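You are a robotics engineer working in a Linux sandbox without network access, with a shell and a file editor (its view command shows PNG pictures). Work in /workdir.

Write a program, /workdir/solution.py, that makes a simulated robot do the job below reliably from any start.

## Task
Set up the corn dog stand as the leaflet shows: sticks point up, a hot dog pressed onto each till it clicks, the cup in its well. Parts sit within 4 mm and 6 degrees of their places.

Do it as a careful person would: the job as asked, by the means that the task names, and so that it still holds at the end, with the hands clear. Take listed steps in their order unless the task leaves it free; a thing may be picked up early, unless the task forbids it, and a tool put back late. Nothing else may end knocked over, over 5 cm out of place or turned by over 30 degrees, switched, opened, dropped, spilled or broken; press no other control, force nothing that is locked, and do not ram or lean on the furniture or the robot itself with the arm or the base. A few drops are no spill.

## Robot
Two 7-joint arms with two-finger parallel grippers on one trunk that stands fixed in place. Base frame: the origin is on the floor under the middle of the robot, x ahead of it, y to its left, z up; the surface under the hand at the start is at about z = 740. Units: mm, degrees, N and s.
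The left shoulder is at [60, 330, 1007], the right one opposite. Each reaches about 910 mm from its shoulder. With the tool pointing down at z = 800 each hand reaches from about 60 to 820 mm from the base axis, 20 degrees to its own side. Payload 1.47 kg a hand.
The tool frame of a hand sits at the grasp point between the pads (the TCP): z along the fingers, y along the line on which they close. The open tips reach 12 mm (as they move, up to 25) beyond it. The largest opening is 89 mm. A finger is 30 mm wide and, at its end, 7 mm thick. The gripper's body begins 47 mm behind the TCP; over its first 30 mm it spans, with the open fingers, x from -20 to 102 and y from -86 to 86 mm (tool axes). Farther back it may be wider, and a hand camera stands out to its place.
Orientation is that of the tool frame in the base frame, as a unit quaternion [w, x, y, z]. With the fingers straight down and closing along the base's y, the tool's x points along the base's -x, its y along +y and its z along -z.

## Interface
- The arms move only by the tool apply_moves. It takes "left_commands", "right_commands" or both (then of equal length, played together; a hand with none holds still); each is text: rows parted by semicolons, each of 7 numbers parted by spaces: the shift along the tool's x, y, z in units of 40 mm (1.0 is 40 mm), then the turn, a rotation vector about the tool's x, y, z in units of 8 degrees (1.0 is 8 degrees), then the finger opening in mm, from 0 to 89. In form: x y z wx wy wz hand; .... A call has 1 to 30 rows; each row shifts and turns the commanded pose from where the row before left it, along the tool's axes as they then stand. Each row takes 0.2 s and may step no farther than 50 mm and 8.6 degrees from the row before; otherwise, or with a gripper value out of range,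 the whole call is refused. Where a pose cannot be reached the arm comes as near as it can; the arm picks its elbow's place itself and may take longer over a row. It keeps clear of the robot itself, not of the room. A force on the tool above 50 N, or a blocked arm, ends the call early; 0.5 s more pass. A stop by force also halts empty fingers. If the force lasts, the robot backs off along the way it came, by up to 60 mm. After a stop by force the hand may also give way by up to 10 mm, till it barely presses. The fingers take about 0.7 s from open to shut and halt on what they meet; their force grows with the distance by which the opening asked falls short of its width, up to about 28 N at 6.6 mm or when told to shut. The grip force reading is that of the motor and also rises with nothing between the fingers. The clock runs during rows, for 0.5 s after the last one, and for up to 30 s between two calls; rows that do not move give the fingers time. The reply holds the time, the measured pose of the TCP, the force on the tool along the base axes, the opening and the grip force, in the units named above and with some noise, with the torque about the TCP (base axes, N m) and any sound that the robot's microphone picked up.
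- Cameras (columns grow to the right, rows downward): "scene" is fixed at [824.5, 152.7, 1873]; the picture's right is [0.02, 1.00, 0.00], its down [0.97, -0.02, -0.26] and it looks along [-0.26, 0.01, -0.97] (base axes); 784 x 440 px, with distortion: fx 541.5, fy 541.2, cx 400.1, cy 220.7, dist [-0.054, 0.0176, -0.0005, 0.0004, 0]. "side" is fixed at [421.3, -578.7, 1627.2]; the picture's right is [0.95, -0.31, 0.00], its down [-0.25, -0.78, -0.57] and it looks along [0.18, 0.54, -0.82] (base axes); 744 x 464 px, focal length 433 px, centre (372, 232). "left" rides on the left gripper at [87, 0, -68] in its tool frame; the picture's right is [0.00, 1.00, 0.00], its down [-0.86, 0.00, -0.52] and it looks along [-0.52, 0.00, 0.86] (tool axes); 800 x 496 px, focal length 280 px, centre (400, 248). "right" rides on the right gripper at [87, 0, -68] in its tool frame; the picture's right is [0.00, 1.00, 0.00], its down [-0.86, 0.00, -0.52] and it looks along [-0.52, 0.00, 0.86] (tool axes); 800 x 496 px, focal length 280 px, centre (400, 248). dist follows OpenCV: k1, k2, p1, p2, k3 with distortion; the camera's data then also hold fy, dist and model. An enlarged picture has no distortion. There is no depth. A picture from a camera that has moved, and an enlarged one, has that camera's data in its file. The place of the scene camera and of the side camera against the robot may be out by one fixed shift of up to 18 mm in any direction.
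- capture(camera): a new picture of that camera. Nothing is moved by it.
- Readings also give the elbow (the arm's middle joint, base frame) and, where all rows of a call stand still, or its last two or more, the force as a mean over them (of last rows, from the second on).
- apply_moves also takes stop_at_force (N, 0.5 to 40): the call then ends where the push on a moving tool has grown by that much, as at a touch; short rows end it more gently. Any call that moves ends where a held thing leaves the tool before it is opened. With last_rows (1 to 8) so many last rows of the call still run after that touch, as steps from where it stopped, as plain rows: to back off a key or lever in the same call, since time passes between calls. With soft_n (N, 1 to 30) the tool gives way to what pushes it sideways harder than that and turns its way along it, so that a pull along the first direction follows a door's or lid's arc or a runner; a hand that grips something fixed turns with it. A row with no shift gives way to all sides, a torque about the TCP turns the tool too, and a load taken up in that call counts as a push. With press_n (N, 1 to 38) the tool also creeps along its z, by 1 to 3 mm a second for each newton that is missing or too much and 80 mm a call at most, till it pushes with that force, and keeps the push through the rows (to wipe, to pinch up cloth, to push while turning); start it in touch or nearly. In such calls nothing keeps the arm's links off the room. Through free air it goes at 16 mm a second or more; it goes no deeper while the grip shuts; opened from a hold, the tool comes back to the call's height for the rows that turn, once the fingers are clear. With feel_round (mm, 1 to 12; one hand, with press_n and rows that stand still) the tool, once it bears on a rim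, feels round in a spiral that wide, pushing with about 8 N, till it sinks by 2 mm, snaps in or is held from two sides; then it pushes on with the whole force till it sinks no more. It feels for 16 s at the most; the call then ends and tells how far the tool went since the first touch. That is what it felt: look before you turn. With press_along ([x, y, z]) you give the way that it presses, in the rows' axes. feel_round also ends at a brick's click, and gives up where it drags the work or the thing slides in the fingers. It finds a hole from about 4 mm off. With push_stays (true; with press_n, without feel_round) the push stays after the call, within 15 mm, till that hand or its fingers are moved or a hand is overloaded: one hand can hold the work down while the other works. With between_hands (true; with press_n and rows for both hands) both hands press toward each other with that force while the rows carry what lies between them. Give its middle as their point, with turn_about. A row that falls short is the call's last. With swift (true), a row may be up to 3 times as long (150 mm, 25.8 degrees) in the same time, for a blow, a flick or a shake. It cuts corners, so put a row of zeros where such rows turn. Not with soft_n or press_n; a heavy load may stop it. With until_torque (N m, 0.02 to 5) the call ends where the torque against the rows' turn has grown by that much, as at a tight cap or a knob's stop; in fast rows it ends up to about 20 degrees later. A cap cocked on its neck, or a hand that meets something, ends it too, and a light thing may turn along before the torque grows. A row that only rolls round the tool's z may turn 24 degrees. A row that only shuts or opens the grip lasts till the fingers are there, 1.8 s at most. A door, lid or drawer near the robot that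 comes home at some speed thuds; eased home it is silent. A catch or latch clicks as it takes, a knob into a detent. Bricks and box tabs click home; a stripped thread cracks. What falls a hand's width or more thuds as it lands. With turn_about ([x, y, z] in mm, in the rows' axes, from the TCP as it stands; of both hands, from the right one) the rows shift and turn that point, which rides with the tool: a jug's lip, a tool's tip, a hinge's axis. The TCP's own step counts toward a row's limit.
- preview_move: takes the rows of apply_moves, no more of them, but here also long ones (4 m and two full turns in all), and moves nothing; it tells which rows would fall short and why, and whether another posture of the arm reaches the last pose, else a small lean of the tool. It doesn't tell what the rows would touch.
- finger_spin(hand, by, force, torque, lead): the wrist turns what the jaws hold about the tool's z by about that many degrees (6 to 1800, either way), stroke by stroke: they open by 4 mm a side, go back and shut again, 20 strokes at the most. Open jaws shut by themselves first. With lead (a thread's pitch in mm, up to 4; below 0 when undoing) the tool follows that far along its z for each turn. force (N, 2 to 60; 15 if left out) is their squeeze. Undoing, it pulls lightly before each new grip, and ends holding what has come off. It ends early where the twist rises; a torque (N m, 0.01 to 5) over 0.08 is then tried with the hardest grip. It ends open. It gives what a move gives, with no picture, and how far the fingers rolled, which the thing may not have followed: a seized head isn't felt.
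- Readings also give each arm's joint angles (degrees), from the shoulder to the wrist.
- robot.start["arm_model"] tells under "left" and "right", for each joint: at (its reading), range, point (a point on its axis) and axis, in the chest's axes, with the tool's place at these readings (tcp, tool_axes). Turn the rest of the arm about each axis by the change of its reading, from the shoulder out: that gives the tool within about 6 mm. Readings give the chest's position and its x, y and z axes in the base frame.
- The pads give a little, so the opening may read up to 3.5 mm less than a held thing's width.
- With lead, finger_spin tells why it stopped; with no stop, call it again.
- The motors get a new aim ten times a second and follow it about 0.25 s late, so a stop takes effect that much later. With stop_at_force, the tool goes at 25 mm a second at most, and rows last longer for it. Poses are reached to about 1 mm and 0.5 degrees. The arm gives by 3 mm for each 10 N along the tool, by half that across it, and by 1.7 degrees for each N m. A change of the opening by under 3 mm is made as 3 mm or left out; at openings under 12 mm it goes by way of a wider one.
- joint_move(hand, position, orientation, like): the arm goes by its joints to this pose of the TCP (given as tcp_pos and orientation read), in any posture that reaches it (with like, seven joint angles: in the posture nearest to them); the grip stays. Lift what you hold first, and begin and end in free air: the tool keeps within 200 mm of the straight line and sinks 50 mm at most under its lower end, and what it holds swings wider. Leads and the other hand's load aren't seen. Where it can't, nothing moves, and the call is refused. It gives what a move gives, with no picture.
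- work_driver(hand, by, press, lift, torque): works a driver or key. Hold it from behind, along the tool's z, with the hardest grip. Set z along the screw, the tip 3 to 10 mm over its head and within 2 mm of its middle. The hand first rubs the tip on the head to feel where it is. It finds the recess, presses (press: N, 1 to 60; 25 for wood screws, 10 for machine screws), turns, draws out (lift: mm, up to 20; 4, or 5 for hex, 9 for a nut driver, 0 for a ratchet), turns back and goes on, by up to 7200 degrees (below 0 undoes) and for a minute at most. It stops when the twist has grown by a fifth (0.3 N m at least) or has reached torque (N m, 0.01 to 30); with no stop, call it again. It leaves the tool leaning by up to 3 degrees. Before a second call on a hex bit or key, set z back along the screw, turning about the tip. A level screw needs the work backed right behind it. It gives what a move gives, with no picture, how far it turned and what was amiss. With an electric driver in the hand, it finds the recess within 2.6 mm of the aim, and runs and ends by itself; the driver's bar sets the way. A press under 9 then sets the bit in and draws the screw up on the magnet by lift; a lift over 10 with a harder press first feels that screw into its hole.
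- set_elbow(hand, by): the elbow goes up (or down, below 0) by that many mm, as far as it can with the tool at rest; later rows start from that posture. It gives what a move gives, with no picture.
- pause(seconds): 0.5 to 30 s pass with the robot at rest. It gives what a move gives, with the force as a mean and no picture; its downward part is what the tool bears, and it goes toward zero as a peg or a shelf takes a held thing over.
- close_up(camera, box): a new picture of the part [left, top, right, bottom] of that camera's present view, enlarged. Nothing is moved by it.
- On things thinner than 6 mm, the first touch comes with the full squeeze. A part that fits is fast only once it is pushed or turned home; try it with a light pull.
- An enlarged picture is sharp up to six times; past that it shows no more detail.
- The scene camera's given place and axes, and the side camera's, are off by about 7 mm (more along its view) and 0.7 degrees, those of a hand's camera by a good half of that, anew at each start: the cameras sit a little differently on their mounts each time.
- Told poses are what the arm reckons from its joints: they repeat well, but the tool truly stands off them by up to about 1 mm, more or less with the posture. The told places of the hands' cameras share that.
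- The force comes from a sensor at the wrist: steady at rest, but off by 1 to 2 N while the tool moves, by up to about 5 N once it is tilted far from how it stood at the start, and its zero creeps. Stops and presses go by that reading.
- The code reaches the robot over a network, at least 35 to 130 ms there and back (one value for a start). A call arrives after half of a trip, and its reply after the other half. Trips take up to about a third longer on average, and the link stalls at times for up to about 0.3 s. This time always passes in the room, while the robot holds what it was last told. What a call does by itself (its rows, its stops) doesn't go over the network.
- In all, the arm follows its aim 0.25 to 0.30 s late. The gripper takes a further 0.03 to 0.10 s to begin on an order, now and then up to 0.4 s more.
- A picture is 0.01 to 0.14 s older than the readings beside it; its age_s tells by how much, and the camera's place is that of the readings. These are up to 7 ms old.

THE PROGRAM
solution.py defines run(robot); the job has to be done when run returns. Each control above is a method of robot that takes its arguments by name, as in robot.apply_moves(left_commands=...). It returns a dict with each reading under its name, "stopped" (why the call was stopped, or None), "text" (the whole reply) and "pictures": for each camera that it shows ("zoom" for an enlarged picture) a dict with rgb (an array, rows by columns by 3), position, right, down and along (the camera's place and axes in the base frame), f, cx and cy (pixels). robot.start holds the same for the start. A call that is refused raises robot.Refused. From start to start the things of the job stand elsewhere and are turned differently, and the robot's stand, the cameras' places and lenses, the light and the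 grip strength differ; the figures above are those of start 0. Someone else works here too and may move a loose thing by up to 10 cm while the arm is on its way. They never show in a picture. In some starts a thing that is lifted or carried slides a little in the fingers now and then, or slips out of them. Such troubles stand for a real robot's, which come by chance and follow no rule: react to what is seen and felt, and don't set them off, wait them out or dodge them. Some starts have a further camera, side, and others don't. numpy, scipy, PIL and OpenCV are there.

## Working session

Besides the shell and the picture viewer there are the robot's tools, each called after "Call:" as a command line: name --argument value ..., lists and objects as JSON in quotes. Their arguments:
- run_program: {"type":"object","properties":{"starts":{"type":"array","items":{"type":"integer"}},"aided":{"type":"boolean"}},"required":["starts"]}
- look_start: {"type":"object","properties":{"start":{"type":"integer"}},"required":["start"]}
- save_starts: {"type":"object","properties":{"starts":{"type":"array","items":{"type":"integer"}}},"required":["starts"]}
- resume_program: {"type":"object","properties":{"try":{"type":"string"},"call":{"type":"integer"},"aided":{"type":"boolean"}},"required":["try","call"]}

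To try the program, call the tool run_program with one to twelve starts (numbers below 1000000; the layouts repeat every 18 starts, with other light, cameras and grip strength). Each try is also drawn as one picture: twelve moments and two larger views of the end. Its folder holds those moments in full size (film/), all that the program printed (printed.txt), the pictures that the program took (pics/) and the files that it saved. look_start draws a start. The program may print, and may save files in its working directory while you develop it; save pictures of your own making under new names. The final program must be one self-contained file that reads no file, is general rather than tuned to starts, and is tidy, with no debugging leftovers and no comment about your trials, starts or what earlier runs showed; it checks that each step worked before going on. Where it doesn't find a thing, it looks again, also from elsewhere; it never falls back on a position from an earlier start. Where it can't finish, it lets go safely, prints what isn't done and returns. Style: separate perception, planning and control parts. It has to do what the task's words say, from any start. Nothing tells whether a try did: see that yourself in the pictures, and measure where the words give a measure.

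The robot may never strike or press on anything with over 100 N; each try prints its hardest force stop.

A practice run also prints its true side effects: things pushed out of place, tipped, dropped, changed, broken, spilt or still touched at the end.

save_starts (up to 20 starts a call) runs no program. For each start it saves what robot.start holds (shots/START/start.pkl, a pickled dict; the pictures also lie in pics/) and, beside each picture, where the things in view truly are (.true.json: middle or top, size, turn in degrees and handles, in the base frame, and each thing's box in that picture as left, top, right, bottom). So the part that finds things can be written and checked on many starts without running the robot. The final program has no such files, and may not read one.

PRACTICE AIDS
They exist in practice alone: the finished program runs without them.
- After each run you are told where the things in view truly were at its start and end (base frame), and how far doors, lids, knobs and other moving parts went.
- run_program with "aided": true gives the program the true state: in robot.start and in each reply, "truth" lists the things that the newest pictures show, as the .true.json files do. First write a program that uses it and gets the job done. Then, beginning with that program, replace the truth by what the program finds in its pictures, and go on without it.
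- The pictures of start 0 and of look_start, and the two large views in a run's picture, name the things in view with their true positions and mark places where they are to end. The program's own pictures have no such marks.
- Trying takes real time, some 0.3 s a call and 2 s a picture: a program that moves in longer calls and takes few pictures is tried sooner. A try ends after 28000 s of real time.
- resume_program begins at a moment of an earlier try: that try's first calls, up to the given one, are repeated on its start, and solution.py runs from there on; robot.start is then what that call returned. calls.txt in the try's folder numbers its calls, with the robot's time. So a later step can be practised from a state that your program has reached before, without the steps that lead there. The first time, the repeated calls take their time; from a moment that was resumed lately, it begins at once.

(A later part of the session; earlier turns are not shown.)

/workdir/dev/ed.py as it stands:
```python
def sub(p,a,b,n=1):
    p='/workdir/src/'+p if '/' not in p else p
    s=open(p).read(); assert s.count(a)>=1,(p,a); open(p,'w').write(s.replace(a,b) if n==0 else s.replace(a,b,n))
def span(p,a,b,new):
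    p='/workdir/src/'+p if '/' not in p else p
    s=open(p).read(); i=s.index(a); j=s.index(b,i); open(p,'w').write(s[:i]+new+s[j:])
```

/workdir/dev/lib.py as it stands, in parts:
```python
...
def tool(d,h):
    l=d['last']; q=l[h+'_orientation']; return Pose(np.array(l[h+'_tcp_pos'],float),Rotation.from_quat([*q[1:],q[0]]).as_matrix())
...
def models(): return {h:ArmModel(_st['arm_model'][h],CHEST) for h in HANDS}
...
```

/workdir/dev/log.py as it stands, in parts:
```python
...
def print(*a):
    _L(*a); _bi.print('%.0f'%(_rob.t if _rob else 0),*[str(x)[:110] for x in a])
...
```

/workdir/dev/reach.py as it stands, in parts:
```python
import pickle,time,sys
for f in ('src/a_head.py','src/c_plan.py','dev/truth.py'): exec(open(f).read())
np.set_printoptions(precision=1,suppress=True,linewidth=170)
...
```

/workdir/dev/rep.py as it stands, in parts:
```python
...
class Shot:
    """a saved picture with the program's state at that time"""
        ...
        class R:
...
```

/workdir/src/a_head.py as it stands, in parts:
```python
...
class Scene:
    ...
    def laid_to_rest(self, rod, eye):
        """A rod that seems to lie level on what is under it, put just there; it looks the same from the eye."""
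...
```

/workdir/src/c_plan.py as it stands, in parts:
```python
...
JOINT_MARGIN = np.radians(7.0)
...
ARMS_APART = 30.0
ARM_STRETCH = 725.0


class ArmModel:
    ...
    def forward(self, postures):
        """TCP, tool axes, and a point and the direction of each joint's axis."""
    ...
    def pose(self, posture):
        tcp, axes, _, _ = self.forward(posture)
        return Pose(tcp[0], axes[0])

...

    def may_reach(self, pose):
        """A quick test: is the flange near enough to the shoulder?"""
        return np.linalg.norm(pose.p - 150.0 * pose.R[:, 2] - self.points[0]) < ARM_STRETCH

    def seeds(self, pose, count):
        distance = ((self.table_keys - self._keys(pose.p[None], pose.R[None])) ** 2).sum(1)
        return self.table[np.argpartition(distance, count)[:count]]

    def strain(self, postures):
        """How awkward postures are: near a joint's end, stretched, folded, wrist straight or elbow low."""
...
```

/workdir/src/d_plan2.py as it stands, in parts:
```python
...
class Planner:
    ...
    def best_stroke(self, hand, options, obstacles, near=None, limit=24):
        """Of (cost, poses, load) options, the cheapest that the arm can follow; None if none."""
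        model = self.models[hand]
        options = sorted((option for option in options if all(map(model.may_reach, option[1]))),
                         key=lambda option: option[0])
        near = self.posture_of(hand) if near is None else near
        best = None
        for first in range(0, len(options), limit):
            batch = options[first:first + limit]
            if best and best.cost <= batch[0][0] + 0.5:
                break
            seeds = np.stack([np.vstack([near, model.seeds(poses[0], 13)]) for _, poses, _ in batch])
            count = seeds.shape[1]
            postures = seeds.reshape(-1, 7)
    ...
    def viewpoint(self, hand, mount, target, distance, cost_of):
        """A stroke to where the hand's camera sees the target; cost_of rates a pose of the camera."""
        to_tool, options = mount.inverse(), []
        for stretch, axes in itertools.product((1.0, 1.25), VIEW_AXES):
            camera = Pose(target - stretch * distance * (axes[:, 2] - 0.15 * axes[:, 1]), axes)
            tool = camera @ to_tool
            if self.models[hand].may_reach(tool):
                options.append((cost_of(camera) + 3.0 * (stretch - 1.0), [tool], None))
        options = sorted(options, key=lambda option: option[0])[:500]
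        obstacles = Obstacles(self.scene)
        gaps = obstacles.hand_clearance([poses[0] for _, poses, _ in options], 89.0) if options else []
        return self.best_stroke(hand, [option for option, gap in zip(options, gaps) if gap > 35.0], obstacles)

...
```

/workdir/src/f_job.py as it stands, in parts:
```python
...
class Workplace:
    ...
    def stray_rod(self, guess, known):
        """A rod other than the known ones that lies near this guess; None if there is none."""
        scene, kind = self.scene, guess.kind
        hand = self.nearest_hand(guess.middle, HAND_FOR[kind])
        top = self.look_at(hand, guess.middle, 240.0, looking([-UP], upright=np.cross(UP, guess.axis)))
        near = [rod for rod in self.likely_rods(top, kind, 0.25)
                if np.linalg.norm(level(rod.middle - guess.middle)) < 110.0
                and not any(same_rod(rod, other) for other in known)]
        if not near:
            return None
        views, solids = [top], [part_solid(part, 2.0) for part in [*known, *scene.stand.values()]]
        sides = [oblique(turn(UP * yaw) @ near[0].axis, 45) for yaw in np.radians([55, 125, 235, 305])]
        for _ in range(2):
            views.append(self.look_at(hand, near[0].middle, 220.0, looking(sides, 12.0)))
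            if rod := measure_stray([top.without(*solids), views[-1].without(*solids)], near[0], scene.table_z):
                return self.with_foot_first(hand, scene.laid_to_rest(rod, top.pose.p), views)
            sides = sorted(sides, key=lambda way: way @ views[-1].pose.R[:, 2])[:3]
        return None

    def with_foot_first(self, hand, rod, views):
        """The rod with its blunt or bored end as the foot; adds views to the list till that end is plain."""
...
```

```bash
cd /workdir && cat /tmp/ps.py; cat dev/log.py dev/drop.py dev/ed.py; cat dev/brief.sh
```

```text
exec(open('/workdir/dev/rep.py').read())
s=Shot('013_start1',2); M=s.arms.models
def case(lay,K,mid,yaw,placed,left=0):
    sc=tscene(lay); Q={h:PARKED for h in HANDS}; pl=Planner(sc,M,Q.get)
    H=HAND_FOR[K]; sh=M[H].points[0]; order=sorted(HOLES,key=lambda n:-np.linalg.norm(sc.goal(K,n).foot-sh))
    if K is HOT_DOG: sc.set_loose(STICK,[]); sc.stand={(STICK,k):sc.goal(STICK,k) for k in HOLES}
    for n in order[:placed]: sc.stand[K,n]=sc.goal(K,n)
    if callable(mid): mid,yaw=mid(sc)
    part=Part(K,np.array(mid,float)-K.length/2*heading(yaw),heading(yaw)); sc.set_loose(K,[part]); t0=time.process_time()
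    if Obstacles(sc,[part]).clearance(*part_balls(part))<-0.5: return None
    o='%d %s %s %.0f:'%(lay,K.name,part.middle,np.degrees(yaw))
    for tg,name in ((sc.goal(K,order[placed]),'direct'),(None,'relay')):
        for h in HANDS:
            if b:=pl.transfer(h,part,tg): return o+' %s %s %.1f@%.0f'%(name,h[0],b.cost,np.degrees(lean_of(b.load)))+' %.0fs'%(time.process_time()-t0)
    for sh in pl.escapes(part):
        for h in HANDS:
            if b:=pl.shove(h,part,sh): return o+' SHOVE %s %s %.1f'%(h[0],sh,b.cost)+' %.0fs'%(time.process_time()-t0)
        o+=' x'
    return o+' NONE %.0fs'%(time.process_time()-t0)
if __name__=='__main__':
  if sys.argv[1]=='k':
    print(case(15,STICK,[763,2,742.9],np.radians(82),5)); print(case(1,STICK,[682,234,742.9],np.radians(13),5)); print(case(2,HOT_DOG,[571,-108,786.8],bearing(tscene(2).block.R[:,0]),2))
    print(case(16,STICK,[618,-96,778.9],np.radians(113),5))
  else:
    rng=np.random.default_rng(int(sys.argv[1])); n=0
    while n<int(sys.argv[2]):
        lay=rng.integers(18); K=(STICK,HOT_DOG)[rng.integers(2)]; mode=rng.integers(3)
        def mid(sc):
            B=sc.block; y0=bearing(B.R[:,0]); sg=rng.choice([-1,1])
            if mode==0: return B.to_base([rng.uniform(-150,150),sg*(50+K.radius+rng.uniform(0,3)),K.radius-36]),y0
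            if mode==1: return B.to_base([rng.uniform(-150,150),sg*(3+K.radius+rng.uniform(0,25)),K.radius]),y0+rng.normal()*0.1
            return [rng.uniform(400,840),rng.uniform(-400,400),740+K.radius],rng.uniform(0,6.28)
        r=case(lay,K,mid,0,rng.integers(6))
        if r: print(['wall','top','open'][mode],r,flush=True); n+=1


# ---- development logging ----
import pickle as _pk, time as _tm, sys as _sys, traceback as _tb, builtins as _bi
np.set_printoptions(precision=1,suppress=True,linewidth=200)
_log=open('log.txt','w')
def _L(*a): _bi.print(*a,file=_log,flush=True)
def print(*a):
    _L(*a); _bi.print('%.0f'%(_rob.t if _rob else 0),*[str(x)[:110] for x in a])
class _Rob:
    def __init__(s,r): s.r=r; s.start=r.start; s.Refused=r.Refused; s.n=0; s.truth=r.start.get('truth'); s.calls=0; s.t=0
    def who(s):
        f=_sys._getframe(2); names=[]
        while f and len(names)<2:
            n=f.f_code.co_name
            if n not in ('_rows','move','move_to_height','look','swing','travel','look_at','note','<genexpr>','<listcomp>','w','persist','_mv'): names.append(n)
            f=f.f_back
        return names
    def show(s,rep,h,tag):
        s.calls+=1; s.t=rep['time']
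        _L('  %3d %6.1f %-22s'%(s.calls,rep['time'],tag),h[0],np.array(rep[h+'_tcp_pos']),'F',np.array(rep.get(h+'_mean force',rep[h+'_force'])),'w',rep[h+'_width'],rep[h+'_grasp_force'],('STOP '+rep['stopped'][15:17] if 'by as much as was asked' in rep['stopped'] else 'ODDSTOP '+rep['stopped'][:150]) if rep['stopped'] else '',rep.get('heard',''))
        return rep
    def apply_moves(s,**k): return s.show(s.r.apply_moves(**k),'left' if 'left_commands' in k else 'right','<'.join(s.who()))
    def joint_move(s,**k):
        try: return s.show(s.r.joint_move(**k),k['hand'],'J '+'<'.join(s.who()))
        except s.r.Refused as e: _L('  REFUSED',e); raise
    def capture(s,camera):
        rep=s.r.capture(camera=camera); s.calls+=1; s.n+=1; name='%03d_%s'%(s.n,s.who()[0]); pic=dict(rep['pictures'][camera]); rgb=pic.pop('rgb'); j=s.job
        s.truth=rep.get('truth'); _L('  %3d        PIC'%s.calls,name,camera)
        def plain(x):
            if isinstance(x,Pose): return ('Pose',x.p,x.R)
            if isinstance(x,Part): return ('Part',x.kind.name,x.foot,x.axis,x.girth)
            if isinstance(x,dict): return {(k.length if isinstance(k,Tray) else (k[0].name,k[1]) if isinstance(k,tuple) else k):plain(v) for k,v in x.items()}
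            if isinstance(x,list): return [plain(v) for v in x]
            return x
        _pk.dump(dict(pic=pic,camera=camera,last={k:v for k,v in {**j.arms.readings,**rep}.items() if k!='pictures'},truth=s.truth,scene=plain(vars(j.scene)),loads=plain(j.loads),mounts=plain(j.cameras.mounts),fixed=plain(j.cameras.fixed),calibrated=set(j.cameras.calibrated)),open(name+'.pkl','wb')); cv2.imwrite(name+'.png',rgb[...,::-1])
        return rep
_rob=None
def _true(p):
    if not _rob or not _rob.truth: return ''
    c=[t for t in _rob.truth if p.kind.name in t['name']]
    if not c: return 'no truth'
    t=min(c,key=lambda t:np.linalg.norm(t['centre']-p.middle)); return 'err %s tilt %s'%(p.middle-t['centre'],t['tilt'])
def _fmt(x):
    if isinstance(x,Part): return '%s mid %s ax %s g%.2f %s'%(x.kind.name,x.middle,np.round(x.axis*57.3),x.girth,_true(x))
    if isinstance(x,Pose): return '%s %.1f'%(x.p,np.degrees(bearing(x.R[:,0])))
    if isinstance(x,Fit): return 'fit'
    if isinstance(x,tuple): return ' | '.join(map(_fmt,x))
    if isinstance(x,float): return '%.2f'%x
    return str(x)
_last={}
_fit=PartFitter.fit
def _pf(self,*a,**k):
    r=_fit(self,*a,**k); f=r[1]; S=f.seen; M=f.matched
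    _last['fit']=' '.join('%d/%d'%(M[:,w].sum(),S[:,w].sum()) for w in (SIDES,slice(74,85),slice(85,96),MOUTH))+' v%s'%(f.values*[1,1,1,57,57,100]); return r
PartFitter.fit=_pf
def _wrap(name):
    f=globals()[name]
    def w(*a,**k):
        _last['fit']=''; t=_tm.process_time(); r=f(*a,**k); t=_tm.process_time()-t; _L('        .',name,_fmt(r),_last['fit'],'(%.1fs)'%t if t>1.5 else ''); return r
    globals()[name]=w
for _n in 'find_block find_tray find_leaflet calibrate_on_fingers calibrate_on_block calibrate_fixed_camera measure_block measure_tray check_in_hand measure_in_hand measure_lying measure_standing measure_cup measure_stray foot_evidence'.split(): _wrap(_n)
_init=Job.__init__
def _ji(self,robot): robot.job=self; _init(self,robot)
Job.__init__=_ji
_choose=Job.choose
def _ch(self,kind,goal):
    t=_tm.process_time(); r=_choose(self,kind,goal); _L('== CHOOSE',kind.name,r[0],r[1].middle,'direct',r[3],'cost %.1f'%r[2].cost,'lean %.0f'%np.degrees(np.arcsin(-r[2].load.axis[2])),'foot',r[2].load.foot,'(%.1fs)'%(_tm.process_time()-t)); return r
Job.choose=_ch
_es=Workplace.examine_stand
def _es2(self):
    _es(self); sc=self.scene
    print('stand',np.array([np.linalg.norm(level(p.middle-sc.goal(k,n).middle)) for (k,n),p in sorted(sc.stand.items(),key=lambda i:i[0][1]) if k is HOT_DOG]),len(sc.stand))
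Workplace.examine_stand=_es2
_run=run
def run(robot):
    global _rob
    _rob=_Rob(robot)
    try: _run(_rob)
    except Exception: print('CRASH'); _L(_tb.format_exc()); _bi.print(_tb.format_exc()[-400:])


# ---- development: let go of carried parts on purpose, to practise the recovery ----
_DROP={STICK:0.3,HOT_DOG:0.3,CUP:0.0}; _MOST=4
_drops=[]; _rng=[]
_travel=Workplace.travel
def _tr(self,hand,posture,pose=None):
    if not _rng: _rng.append(np.random.default_rng(int(_rob.start['pictures']['scene']['rgb'].sum())%100000))
    r=_rng[0]
    if hand in self.loads and _sys._getframe(2).f_code.co_name=='bring_near' and self.has_load(hand) and self.arms.pose(hand).p[2]<pose.p[2]+300 and np.linalg.norm(self.arms.pose(hand).p-pose.p)>130:
        kind=self.loads[hand].kind
        if r.random()<_DROP[kind] and _drops.count(kind)<_MOST/2:
            path=self.planner.path(hand,posture,self.arms.width(hand),self.loads[hand])
            if path:
                _drops.append(kind); Q=[self.arms.posture(hand)]+path; u=r.random()*len(path)*0.98; i=int(u); q=Q[i]+(u-i)*(Q[i+1]-Q[i]); m=self.arms.models[hand]
                for s in path[:i]+[q]: self.arms.swing(hand,s)
                d=m.pose(Q[i+1]).p-m.pose(q).p; d=d*min(1,60/max(np.linalg.norm(d),1))/3@self.arms.pose(hand).R/40
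                w=2*kind.radius+14
                rows=';'.join('%.3f %.3f %.3f 0 0 0 %.0f'%(*(d*k),o) for k,o in ((1,0),(1,w),(1,w),(0,w),(0,w),(0,0),(0,0),(0,0),(0,0),(0,0)))
                _L('!! DROP',kind.name,self.held(hand).middle); self.arms.note(_rob.apply_moves(**{hand+'_commands':rows}))
    return _travel(self,hand,posture,pose)
Workplace.travel=_tr
def sub(p,a,b,n=1):
    p='/workdir/src/'+p if '/' not in p else p
    s=open(p).read(); assert s.count(a)>=1,(p,a); open(p,'w').write(s.replace(a,b) if n==0 else s.replace(a,b,n))
def span(p,a,b,new):
    p='/workdir/src/'+p if '/' not in p else p
    s=open(p).read(); i=s.index(a); j=s.index(b,i); open(p,'w').write(s[:i]+new+s[j:])
#!/bin/sh
# the notable lines of a run
grep -n "Setback\|CRASH\|None\|False\|measure_in_hand\|measure_stray\|Not fin\|set up\|thud\|fingers<let_go.*put_aside\|Error\|ODDSTOP\|^stand\|press_home" runs/$1*/log.txt | cut -c1-190 | sed 's/runs\///; s/\/log.txt//; s/  */ /g'
```

```bash
cd /workdir && cat src/b_see3.py; cat dev/rep.py
```

```text
# ---- measuring things whose place is roughly known ------------------------------------

def seen_through(view, correction):
    """How things seem moved in this view if its camera truly stands off by this correction."""
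    return view.pose @ correction.inverse() @ view.pose.inverse()


def calibrate_on_fingers(views, mount, opening):
    """Where a hand's camera sits, all but a turn about the fingertips, and the support for that."""
    views, fingers = [view.posed(mount) for view in views], finger_outline(opening)
    for view in views:
        view.open = np.ones_like(view.open)

    def fit_from(start, views, reaches):
        return fit_outline(views, lambda values, view: fingers.moved(seen_through(view, nudge(values))),
                           [6, 6, 10, 0.001, 0.001, 0.008], reaches, start)

    starts = itertools.product((-9, -3, 3, 9), (-9, -3, 3, 9), (-22, -11, 0, 11, 22), [0], [0], [0])
    rough = max((fit_from(start, views[:2], (10, 6, 3, 2)) for start in starts), key=Fit.merit)
    fit = fit_from(rough.values, views, (3, 2, 2))
    return mount @ nudge(fit.values), fit.support()


def calibrate_on_block(views, mount, block, height_spread):
    """From views of the block out of different postures: the mount with that turn, the block, the support."""
    fingertips = Pose(mount.to_local([0.0, 0.0, 5.0]), np.eye(3))

    def correction(values):
        return fingertips @ nudge([0.0, 0.0, 0.0, *values[4:6], 0.0]) @ fingertips.inverse()

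    def outline_of(values, view):
        seen = slid(block, values).shifted(values[6:].reshape(-1, 3)[views.index(view)])
        return block_outline(seen_through(view, correction(values)) @ seen, view.pose.p, HOLES)

    spread = [10, 10, height_spread, 0.05, 0.01, 0.01] + [ARM_ERROR] * 3 * len(views)
    fit = fit_outline(views, outline_of, spread, (14, 8, 4, 2, 2))
    return mount @ correction(fit.values), slid(block, fit.values), fit.support()


def calibrate_fixed_camera(view, seen_block, scene):
    """The true pose of a fixed camera, to which the block, now measured, seemed to be at seen_block."""
    view = view.posed(view.pose.shifted(scene.block.p - seen_block.p))
    outline = Outline.join(block_outline(scene.block, view.pose.p, []),
                           *(tray_outline(tray, pose, False) for tray, pose in scene.trays.items()))
    fit = fit_outline([view], lambda values, _: outline.moved(seen_through(view, nudge(values))),
                      [15, 15, 15, 0.012, 0.012, 0.012], (5, 3, 2, 2))
    return view.pose @ nudge(fit.values)


def measure_block(view, block, holes):
    """The block's pose, as reckoned by the arm that looks, and the share of its edges that are seen there."""
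    fit = fit_outline([view], lambda values, _: block_outline(slid(block, values), view.pose.p, holes),
                      [3.0, 3.0, ARM_ERROR, 0.015], (8, 4, 2, 2))
    return slid(block, fit.values), fit.support()


def measure_tray(view, tray, pose):
    starts = [[x, y, 0.0, 0.0] for x in (-3.0, 3.0) for y in (-5.0, 0.0, 5.0)]
    fit = max((fit_outline([view], lambda values, _: tray_outline(tray, slid(pose, values), tray is STICK_REST),
                           [4, 8, 0.1, 0.05], (6, 4, 2, 2), start) for start in starts),
              key=lambda fit: fit.matched.sum())
    return slid(pose, fit.values)


def centred_on(pose, rods):
    """A tray's pose, slid along its rails so that the rods which lie across them are in its notches."""
    offsets = [min(pose.to_local(rod.middle)[0] - NOTCH_OFFSETS, key=abs) for rod in rods
               if abs(rod.axis @ pose.R[:, 1]) > 0.995 and lies_within(pose, (260.0, 60.0), rod.middle)]
    return pose.shifted(np.median(offsets) * pose.R[:, 0]) if len(offsets) > 2 else pose


def part_outline(part, eye, floor=-np.inf):
    """What shows of a part above the floor: both sides, its foot, its head, and a cup's mouth."""
    outline = Outline.join(side_outline(part, eye, np.linspace(3.0, part.kind.length - 3.0, 37)),
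                           end_outline(part, eye, -1), end_outline(part, eye, 1))
    outline.shown = outline.points[:, 2] > floor
    if part.kind is not CUP:
        return outline
    rim = Pose(part.head, axes_from(part.axis, [0.3, 0.1, 1.0]))
    mouth = ring_outline(np.zeros(3), CUP_MOUTH, 60).moved(rim)
    mouth.shown[:] = rim.to_local(eye)[2] > 15.0
    outline.shown &= np.linalg.norm(rim.to_local(eye)[:2]) > 2.0 * CUP.radius
    return Outline.join(outline, mouth)


SIDES, ENDS, MOUTH = slice(0, 74), slice(74, 96), slice(96, None)      # of those points


class PartFitter:
    """Fits a part to views by six values: shifts across it, sideways and along it, turns about the
    first two of these ways (at the pivot, a distance from its foot), and a change of its girth."""

    def __init__(self, views, part, pivot=None, across=(0.3, 0.1, 1.0), floor=-np.inf):
        self.views, self.part, self.floor = views, part, floor
        pivot = part.kind.length / 2 if pivot is None else pivot
        self.frame = Pose(part.at(pivot), axes_from(part.axis, across))

    def part_at(self, values):
        part = self.part.moved(self.frame @ nudge([*values[:5], 0.0]) @ self.frame.inverse())
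        return Part(part.kind, part.foot, part.axis, part.girth + values[5])

    def outline_at(self, values, view):
        return part_outline(self.part_at(values), view.pose.p, self.floor)

    def fit(self, spread, reaches, starts=(None,)):
        """The part and its fit; of several starts, the one that ends best."""
        fit = max((fit_outline(self.views, self.outline_at, spread, reaches, start) for start in starts),
                  key=Fit.merit)
        return self.part_at(fit.values), fit

    def likeliest(self, guesses, count, reach=3.0):
        """The guesses with the most outline points that have an edge within reach."""
        def evidence(values):
            total = 0.0
            for view in self.views:
                pixels, normals, seen = in_picture(view, self.outline_at(values, view))
                contrast = nearest_edges(view, pixels, normals, reach)[1]
                total += (np.clip(contrast / EDGE_CONTRAST - 1.0, -1.0, 1.0) * seen).sum()
            return total

        return sorted(guesses, key=evidence, reverse=True)[:count]


def guesses_round(centres, **steps):
    """All ways of adding the steps, given by the names of a part's six values, to the centres."""
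    names = ("across", "sideways", "along", "swing", "tilt", "girth")
    grid = np.array(list(itertools.product(*(steps.get(name, [0.0]) for name in names))))
    return [np.asarray(centre) + offset for centre in centres for offset in grid]


def fitter_in_hand(views, part, tool):
    """A fitter for a part that may have slid along the pads and turned between them."""
    return PartFitter(views, part, (tool.p - part.foot) @ part.axis, np.cross(tool.R[:, 1], part.axis))


def check_in_hand(view, part, tool):
    """The held part as the hand's own camera shows it, and whether it sits where it was thought to."""
    fitter, spread = fitter_in_hand([view], part, tool), np.array([0.5, 0.5, 1.5, 0.004, 0.004, 0.04])
    centred = fitter.fit(spread * [0.01, 1, 0.01, 1, 0.01, 1], (4, 2))[1].values
    starts = fitter.likeliest(guesses_round([centred], along=np.arange(-6.0, 6.1, 0.75)), 2, 1.5)
    found, fit = fitter.fit(spread, (2, 2), starts)
    moved = np.abs(view.project([found.foot, found.head]) - view.project([part.foot, part.head]))[:, 1].max()
    return found, moved < 2.5 and min(fit.support(SIDES), fit.support(ENDS)) > 0.6


def measure_in_hand(own_view, side_view, part, tool):
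    """The held part after it has slid or turned, or None."""
    both = fitter_in_hand([own_view, side_view], part, tool)
    starts = fitter_in_hand([side_view], part, tool).likeliest(
        guesses_round([np.zeros(6)], across=np.arange(-7.5, 7.6, 1.5), tilt=np.radians(np.arange(-44, 45, 2))), 5)
    starts = both.likeliest(guesses_round(starts, along=np.arange(-46.0, 46.1, 2.0)), 6)
    found, fit = both.fit([4.0, 1.0, 15.0, 0.005, 0.4, 0.05], (4, 3, 2, 2), starts)
    return found if fit.support() > 0.55 else None


def fit_lying(view, rod, within):
    fitter = PartFitter([view], rod, across=UP)
    starts = fitter.likeliest(guesses_round([np.zeros(6)], sideways=np.arange(-3.0, 3.1, 1.5),
                                            swing=np.radians([-2, 0, 2])), 2)
    starts = [fitter.fit([0.3, 3.0, 0.01, 0.03, 0.003, 0.03], (4, 2), starts)[1].values]
    starts = fitter.likeliest(guesses_round(starts, along=np.arange(-within, within + 0.1, 1.0)), 3, 2.0)
    return fitter.fit([ARM_ERROR, 3.0, within, 0.03, 0.003, 0.03], (3, 2, 2), starts)


def measure_lying(view, rod, within):
    """The stick or hot dog that lies at this guess's height and within so many mm of it, or None."""
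    found, fit = fit_lying(view, rod, within)
    return found if fit.support(SIDES) > 0.7 and fit.support(ENDS) > 0.45 else None


def colour_evidence(view, image, kind, middles, axes):
    """For each of many rods, how well the image is bright on it and dark beside it and beyond its ends."""
    half, flank = kind.length / 2, kind.radius + 3.5
    stations = np.linspace(7.0 - half, half - 7.0, 10)
    template = np.vstack([lattice(stations, np.array([-0.5, 0.5]) * kind.radius), lattice(stations, (-flank, flank)),
                          lattice((-half - 10.0, -half - 4.0, half + 4.0, half + 10.0), [0.0])])
    weights = np.repeat([1.0 / 20, -0.5 / 20, -0.4 / 4], [20, 20, 4])
    sideways = unit(np.cross(axes, middles - view.pose.p))
    points = middles[:, None] + template[:, :1] * axes[:, None] + template[:, 1:] * sideways[:, None]
    return sample(np.where(view.open, image, np.float32(0.3)), view.project(points)) @ weights


def likeliest_rod(views, images, rod, floor, **steps):
    """Of the rods so many steps off this one, that which the images show best, and its least evidence.

    Steps across go along the first view's line of sight.
    """
    kind, sight = rod.kind, views[0].pose.p - rod.middle
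    frame = axes_from(rod.axis, sight)
    guesses = np.array(guesses_round([np.zeros(6)], **steps))
    middles = rod.middle + guesses[:, :3] @ [unit(sight), frame[:, 1], rod.axis]
    axes = Rotation.from_rotvec(guesses[:, 3:] @ frame.T).apply(rod.axis)
    evidence = np.array([colour_evidence(view, image, kind, middles, axes) for view, image in zip(views, images)])
    buried = middles[:, 2] - np.abs(axes[:, 2]) * kind.length / 2 < floor
    best = (evidence.sum(0) - buried).argmax()
    return Part(kind, middles[best] - axes[best] * kind.length / 2, axes[best]), evidence[:, best].min()


def measure_stray(views, rod, table_z):
    """The stick or hot dog that lies at any height and slant where the first view shows this guess, or None."""
    images = [cv2.GaussianBlur(rod_likeness(view, rod.kind, table_z), (0, 0), 0.8) for view in views]
    rod, _ = likeliest_rod(views, images, rod, table_z - 2.0, across=np.arange(-40.0, 71.0, 2.0),
                           along=np.arange(-25.0, 26.0, 5.0), tilt=np.radians(np.arange(-50, 51, 2)))
    rod, evidence = likeliest_rod(views, images, rod, table_z - 2.0, across=np.arange(-3.0, 3.1),
                                  sideways=np.arange(-2.0, 2.1), along=np.arange(-6.0, 6.1, 2.0),
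                                  swing=np.radians(np.arange(-2, 3)), tilt=np.radians(np.arange(-3, 4)))
    fits = []
    for guess in (rod, rod.reversed()):
        fitter = PartFitter(views, guess, across=UP)
        starts = fitter.likeliest(guesses_round([np.zeros(6)], along=np.arange(-20.0, 20.1, 2.0)), 3)
        fits.append(fitter.fit([2.0, 2.0, 12.0, 0.02, 0.03, 0.03], (3, 2, 2), starts))
    found, fit = max(fits, key=lambda pair: pair[1].merit())
    return found if evidence + fit.support(SIDES) > 1.05 and fit.support(ENDS) > 0.45 else None


def foot_evidence(view, rod):
    """Above 1 if the rod's foot is plainly its blunt or bored end, below -1 if its head is."""
    if rod.kind is STICK:
        return (fit_lying(view, rod, 12.0)[1].merit() - fit_lying(view, rod.reversed(), 12.0)[1].merit()) / 12
    return bore_evidence(view, rod) - bore_evidence(view, rod.reversed())


def bore_evidence(view, hot_dog):
    """Above 1 if the foot shows the sharp rim of a dark bore, a little below 0 if it is in view and smooth."""
    toward, angles = view.pose.p - hot_dog.foot, np.radians(np.arange(-60, 61, 15))
    spokes = np.column_stack([np.cos(angles), np.sin(angles)]) @ axes_from(hot_dog.axis, toward)[:, :2].T
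    points = hot_dog.foot + spokes[:, None] * np.arange(2.5, 10.1, 0.5)[:, None]
    if unit(toward) @ hot_dog.axis > -0.5 or not view.sees(points.reshape(-1, 3)).all():
        return 0.0
    shades = np.log(sample(view.rgb[..., 0], view.project(points)) + 8.0)
    rises = shades[:, 3:] - shades[:, :-3]
    rim = np.median(rises.max(1) - np.median(rises, 1))
    return float(np.clip((rim - 0.2) / 0.12, -0.45, 2.0))


def measure_standing(views, part, block):
    """The stick, or the hot dog on it, that leans a little about its hole; None if it isn't there."""
    top = block.p[2]
    fitter = PartFitter(views, part, top - HOLE_DEPTH / 2 - part.foot[2], level(views[0].pose.R[:, 2]), top + 1)
    leans = np.linspace(-0.045, 0.045, 7)
    starts = fitter.likeliest(guesses_round([np.zeros(6)], swing=leans, tilt=leans), 3)
    found, fit = fitter.fit([0.5, 0.5, 0.3 if part.kind is STICK else 1.0, 0.025, 0.025, 0.03], (4, 3, 2, 2), starts)
    return found if fit.support(SIDES) > 0.58 and fit.support(ENDS, unseen=1.0) > 0.4 else None


def measure_cup(views, cup, within, floor=-np.inf):
    """The upright cup that stands within so many mm of this guess, or None."""
    fitter, steps = PartFitter(views, cup, floor=floor), np.arange(-within, within + 0.1, 2.5)
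    starts = fitter.likeliest(guesses_round([np.zeros(6)], across=steps, sideways=steps), 3)
    found, fit = fitter.fit([within, within, 0.5, 0.002, 0.002, 0.001], (4, 3, 2, 2), starts)
    plain = min(fit.support(MOUTH, unseen=1.0), fit.support(SIDES, unseen=1.0)) > 0.55
    return found if plain and fit.matched.sum() >= 30 else None
import pickle,glob,json,sys,time,os
os.chdir('/workdir')
for f in sorted(glob.glob('src/*.py'))+['dev/truth.py','dev/all.py']: exec(compile(open(f).read(),f,'exec'))
np.set_printoptions(precision=1,suppress=True,linewidth=190)
KINDS={k.name:k for k in (STICK,HOT_DOG,CUP)}
def unplain(x):
    if isinstance(x,tuple) and x and isinstance(x[0],str) and x[0]=='Pose': return Pose(x[1],x[2])
    if isinstance(x,tuple) and x and isinstance(x[0],str) and x[0]=='Part': return Part(KINDS[x[1]],*x[2:])
    if isinstance(x,dict): return {({260.0:STICK_REST,270.0:RIBBED_BOARD}.get(k,k) if isinstance(k,float) else k):unplain(v) for k,v in x.items()}
    if isinstance(x,list): return [unplain(v) for v in x]
    return x
_models={}
class Shot:
    """a saved picture with the program's state at that time"""
    def __init__(s,run,n,mounts=None):
        s.f=n if isinstance(n,str) else glob.glob(f'runs/{run}*/%03d_*.pkl'%n)[0]; s.f=s.f[:-4]
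        d=s.d=pickle.load(open(s.f+'.pkl','rb')); d['pic']['rgb']=cv2.imread(s.f+'.png')[...,::-1].copy()
        s.camera=d['camera']; s.truth=d['truth']; sc=unplain(d['scene']); sc['stand']={(KINDS[k],n):v for (k,n),v in sc['stand'].items()} if 'stand' in sc else {**{(STICK,n):v for n,v in sc['sticks'].items()},**{(HOT_DOG,n):v for n,v in sc['hot_dogs'].items()}}; s.scene=Scene(**{k:v for k,v in sc.items() if k in Scene.__dataclass_fields__}); s.loads=unplain(d['loads'])
        class R:
            start=d['last']
            def capture(_,camera): return {'pictures':{camera:d['pic']}}
        a=s.arms=Arms.__new__(Arms); a.robot=R(); a.readings=dict(d["last"]); a.clicks=0
        key=repr(d['last']['chest position'])
        if key not in _models:
            chest=Pose(np.array(d['last']["chest position"], float), np.array(d['last']["chest axes"], float).T)
            _models[key]={h:ArmModel(d['last']['arm_model'][h],chest) for h in HANDS}
        a.models=_models[key]
        c=s.cameras=Cameras.__new__(Cameras); c.robot=R(); c.arms=a; c.fixed=unplain(d['fixed']); c.mounts=mounts or unplain(d['mounts']); c.calibrated=set(HANDS) if mounts else d['calibrated']
        s.view=c.look(s.camera); s.tool=a.pose(s.camera) if s.camera in HANDS else None
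        s.lay=int(s.f.split('start')[1].split('/')[0])%18
    def true(s,name): return [t for t in s.truth or [] if name in t['name']]
    def held(s,h=None):
        h=h or next(iter(s.loads)); return s.loads[h].moved(s.arms.pose(h))
def files(run,tag=''): return sorted(glob.glob(f'runs/{run}*/[0-9][0-9][0-9]_{tag}*.pkl'))
def tscene(lay): return scene_from_truth(ALL[lay],LEAF[lay])
def draw(view,outs,name=None,scale=2,fit=None,crop=None):
    im=view.rgb*(0.55+0.45*view.open[...,None]); im=cv2.resize(im.astype(np.uint8),None,fx=scale,fy=scale,interpolation=cv2.INTER_CUBIC)
    for o in outs:
        p,n,s=in_picture(view,o)
        for i,(a,b) in enumerate(zip(p,s)):
            if abs(a).max()<5000: cv2.circle(im,tuple(int(round(((x+.5)*scale-.5)*16)) for x in a),16,(0,255,0) if b and (fit is None or fit[i]) else (255,0,255) if b else (0,0,255),-1,cv2.LINE_AA,4)
    if crop is not None: im=im[max(crop[1],0)*scale:crop[3]*scale,max(crop[0],0)*scale:crop[2]*scale]
    if name: cv2.imwrite(name,im[...,::-1])
    return im
def around(view,pts,m=25):
    p=view.project(pts); return [int(p[:,0].min()-m),int(p[:,1].min()-m),int(p[:,0].max()+m),int(p[:,1].max()+m)]
def sheet(ims,name='/tmp/m.png',W=1800):
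    rows=[];row=[];w=0
    for im in ims:
        if w+im.shape[1]>W and row: rows.append(row);row=[];w=0
        row.append(im[:,:W]); w+=im.shape[1]+4
    rows.append(row); H=sum(max(i.shape[0] for i in r)+4 for r in rows); out=np.zeros((H,W,3),np.uint8); y=0
    for r in rows:
        x=0
        for im in r: out[y:y+im.shape[0],x:x+im.shape[1]]=im; x+=im.shape[1]+4
        y+=max(i.shape[0] for i in r)+4
    cv2.imwrite(name,out[...,::-1])
def recal(run,verbose=False):
    """mounts of an old run, calibrated anew"""
    out={}
    for h in HANDS:
        S=[s for s in (Shot(run,f) for f in files(run,'calibrate')) if s.camera==h][:4]
        m0=S[0].cameras.mounts[h]; m,sup=calibrate_on_fingers([s.view for s in S],m0,np.mean([s.arms.width(h) for s in S]))
        vs=[s.view.posed(s.tool@m) for s in S]; B=tscene(S[0].lay).block
        for hs in (10,0.02):
            m2,b,sup2=calibrate_on_block(vs,m,B,hs)
            if verbose: d=m0.inverse()@m2; print(run,h,'%.2f %.2f'%(sup,sup2),d.p,np.round(Rotation.from_matrix(d.R).as_rotvec()*57.3,2).tolist(),b.p-B.p)
        out[h]=m2
    return out
def mounts_of(run): return {h:Pose(*v) for h,v in pickle.load(open('/tmp/mounts.pkl','rb'))[run].items()}
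```

```bash
cd /workdir && cat > /tmp/t.py <<'E'
exec(open('/workdir/dev/rep.py').read())
s=Shot('013_start1',2); m=s.arms.models['left']
print(np.degrees(m.low),np.degrees(m.high))
Q=np.random.default_rng(0).uniform(m.low+JOINT_MARGIN,m.high-JOINT_MARGIN,(400000,7))
tcp,ax,pts,_=m.forward(Q); st=m.strain(Q)
fl=np.linalg.norm(tcp-150*ax[:,:,2]-m.points[0],axis=1)
print(m.points, m.tool.p)
for lo,hi in ((0,15),(15,30),(30,45),(45,60)):
    t=np.degrees(np.arccos(-ax[:,2,2])); k=(t>lo)&(t<hi)&(np.abs(tcp[:,2]-760)<40)
    print(lo,hi,[ (int(fl[k&(st<c)].max()),int(np.linalg.norm((tcp-m.points[0])[k&(st<c),:2],axis=1).max())) for c in (1,3,6,15,1000)])
E
OMP_NUM_THREADS=1 python /tmp/t.py
```

```text
[-175. -116. -175.   -3. -175.  -95. -175.] [175. 118. 175. 181. 175. 178. 175.]
[[  60.1  330.  1007. ]
 [  60.1  330.  1007. ]
 [  16.3  266.6 1289.7]
 [  50.4  304.1 1303.4]
 [ 284.1  564.4 1333.2]
 [ 284.1  564.4 1333.2]
 [ 334.5  621.5 1236.3]] [ 334.5  621.7 1086.5]
0 15 [(703, 720), (737, 760), (737, 760), (737, 760), (749, 781)]
15 30 [(725, 788), (749, 799), (749, 799), (763, 824), (765, 828)]
30 45 [(730, 782), (756, 834), (768, 850), (771, 859), (771, 859)]
45 60 [(714, 813), (752, 845), (768, 867), (771, 878), (771, 878)]
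```

```bash
cd /workdir && cat > /tmp/e.py <<'E'
exec(open('/workdir/dev/ed.py').read())
sub('c_plan.py','ARM_STRETCH = 725.0\n','EASY_STRETCH, FULL_STRETCH = 725.0, 758.0      # from the shoulder to the flange\n')
span('c_plan.py','    def may_reach(','    def seeds(','''    def overreach(self, pose):
        """A quick rating: 0 if the flange is near enough to the shoulder, infinite if it is too far from it."""
        stretch = np.linalg.norm(pose.p - 150.0 * pose.R[:, 2] - self.points[0])
        return max(stretch - EASY_STRETCH, 0.0) / 8.0 if stretch < FULL_STRETCH else np.inf

''')
sub('d_plan2.py','''        options = sorted((option for option in options if all(map(model.may_reach, option[1]))),
                         key=lambda option: option[0])
''','''        options = [(cost + max(map(model.overreach, poses)), poses, load) for cost, poses, load in options]
        options = sorted((option for option in options if option[0] < np.inf), key=lambda option: option[0])
''')
sub('d_plan2.py','if self.models[hand].may_reach(tool):','if not self.models[hand].overreach(tool):')
sub('f_job.py','''                return self.with_foot_first(hand, scene.laid_to_rest(rod, top.pose.p), views)
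''','''                rod = self.with_foot_first(hand, scene.laid_to_rest(rod, top.pose.p), views)
                return scene.laid_to_rest(rod, top.pose.p)
''')
E
python /tmp/e.py; grep -n may_reach src/*.py; OMP_NUM_THREADS=1 python /tmp/ps.py k; (OMP_NUM_THREADS=1 timeout 500 python /tmp/ps.py 1 22 > /tmp/o1 &  OMP_NUM_THREADS=1 timeout 500 python /tmp/ps.py 2 22 > /tmp/o2; wait); cat /tmp/o1 /tmp/o2
```

```text
15 stick [763.    2.  742.9] 82: SHOVE r [-49.5   7.    0. ] 4.3 13s
1 stick [682.  234.  742.9] 13: relay l 8.7@0 2s
2 hot dog [ 571.  -108.   786.8] 1: SHOVE r [  0.4 -25.   -0. ] 1.0 9s
16 stick [618.  -96.  778.9] 113: relay l 6.7@0 3s
open 8 hot dog [ 817.4 -150.5  750.8] 152: direct r 2.5@40 3s
open 2 stick [ 641.8 -378.   742.9] 271: relay r 7.2@0 3s
top 14 stick [567.1 -33.1 778.9] -91: SHOVE l [-25.    0.3  -0. ] 1.1 6s
wall 8 stick [568.9  -3.2 742.9] -93: x x x x x NONE 38s
wall 17 hot dog [ 381.6 -250.9  750.8] -98: NONE 11s
top 5 stick [516.9 117.7 778.9] 177: relay l 4.6@0 2s
top 13 hot dog [536.2 135.5 786.8] -112: SHOVE l [-23.2   9.4  -0. ] 1.0 7s
open 3 hot dog [624.2   8.7 750.8] 271: relay r 2.6@0 3s
wall 15 stick [587.9  75.7 742.9] 66: x x x SHOVE l [34.6 77.7  0. ] 1.6 24s
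top 15 stick [ 589.9 -122.8  778.9] 71: SHOVE r [-27.3 -80.5  -0. ] 1.2 27s
top 4 hot dog [565.6 131.8 786.8] 6: SHOVE l [-2.8 24.8  0. ] 0.7 7s
top 12 stick [552.4 104.6 778.9] 47: relay l 4.9@0 2s
wall 2 hot dog [ 383.8 -150.2  750.8] 1: relay l 8.6@0 2s
top 9 stick [603.  -90.7 778.9] 35: relay l 5.4@0 2s
top 11 stick [492.2  -7.  778.9] 78: relay l 8.2@0 2s
wall 17 hot dog [ 515.3 -187.3  750.8] -98: x NONE 21s
wall 2 stick [ 518.7 -140.9  742.9] 1: x x x NONE 27s
wall 2 stick [ 476.2 -140.8  742.9] 1: x x x NONE 24s
top 5 hot dog [461.1  61.7 786.8] 172: direct l 2.3@40 2s
wall 12 hot dog [548.2  10.4 750.8] 54: x x x x x x NONE 39s
open 17 stick [465.6 372.  742.9] 145: relay l 4.6@0 2s
wall 9 hot dog [491.2 -59.5 750.8] 33: x x SHOVE l [-41.9 -27.2  -0. ] 0.5 25s
wall 15 stick [ 616.2 -131.1  742.9] 66: NONE 26s
open 14 hot dog [ 424.3 -180.   750.8] 237: direct l 3.6@32 2s
wall 5 hot dog [489.   29.6 750.8] 173: x x x x NONE 28s
top 7 stick [664.9  68.8 778.9] -9: SHOVE l [ 4.  24.7 -0. ] 0.8 5s
top 5 stick [463.3  81.3 778.9] 177: relay l 4.4@0 2s
top 16 stick [591.4 -32.5 778.9] 93: SHOVE l [-49.9  -2.5   0. ] 2.6 12s
top 8 hot dog [491.8  25.  786.8] -94: relay l 4.5@30 2s
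top 15 hot dog [575.5   0.7 786.8] 76: relay l 9.6@55 2s
top 1 hot dog [681.2  76.3 786.8] -65: relay r 8.1@0 3s
wall 12 stick [575.5  63.1 742.9] 54: x x SHOVE l [50.  68.8  0. ] 1.9 20s
wall 4 hot dog [796.2  47.4 750.8] 2: NONE 16s
wall 14 hot dog [ 533.7 -205.   750.8] -89: x x SHOVE l [  0.9 -50.    0. ] 1.9 19s
top 0 stick [645.1  62.8 778.9] -6: SHOVE r [ -5.5 -49.7   0. ] 2.3 12s
wall 14 hot dog [ 656.7 -104.9  750.8] -89: x x x x x NONE 45s
wall 11 hot dog [451.8 -17.5 750.8] 71: SHOVE l [ 42.3 122.9   0. ] 1.7 11s
top 14 stick [577.1  41.9 778.9] -90: relay l 5.8@30 3s
open 14 hot dog [425.3 385.5 750.8] 160: direct l 4.1@16 2s
wall 4 stick [609.9 158.  742.9] 2: x x x x SHOVE l [-129.9   -4.5   -0. ] 1.5 28s
wall 7 hot dog [517.8   1.1 750.8] -4: x x x SHOVE l [-84.8   5.9  -0. ] 1.5 38s
wall 13 stick [ 445.3 -103.3  742.9] -105: x NONE 15s
wall 5 stick [535.  142.1 742.9] 173: x x x x NONE 31s
open 12 stick [694.2 322.7 742.9] 312: relay l 4.4@0 2s
```

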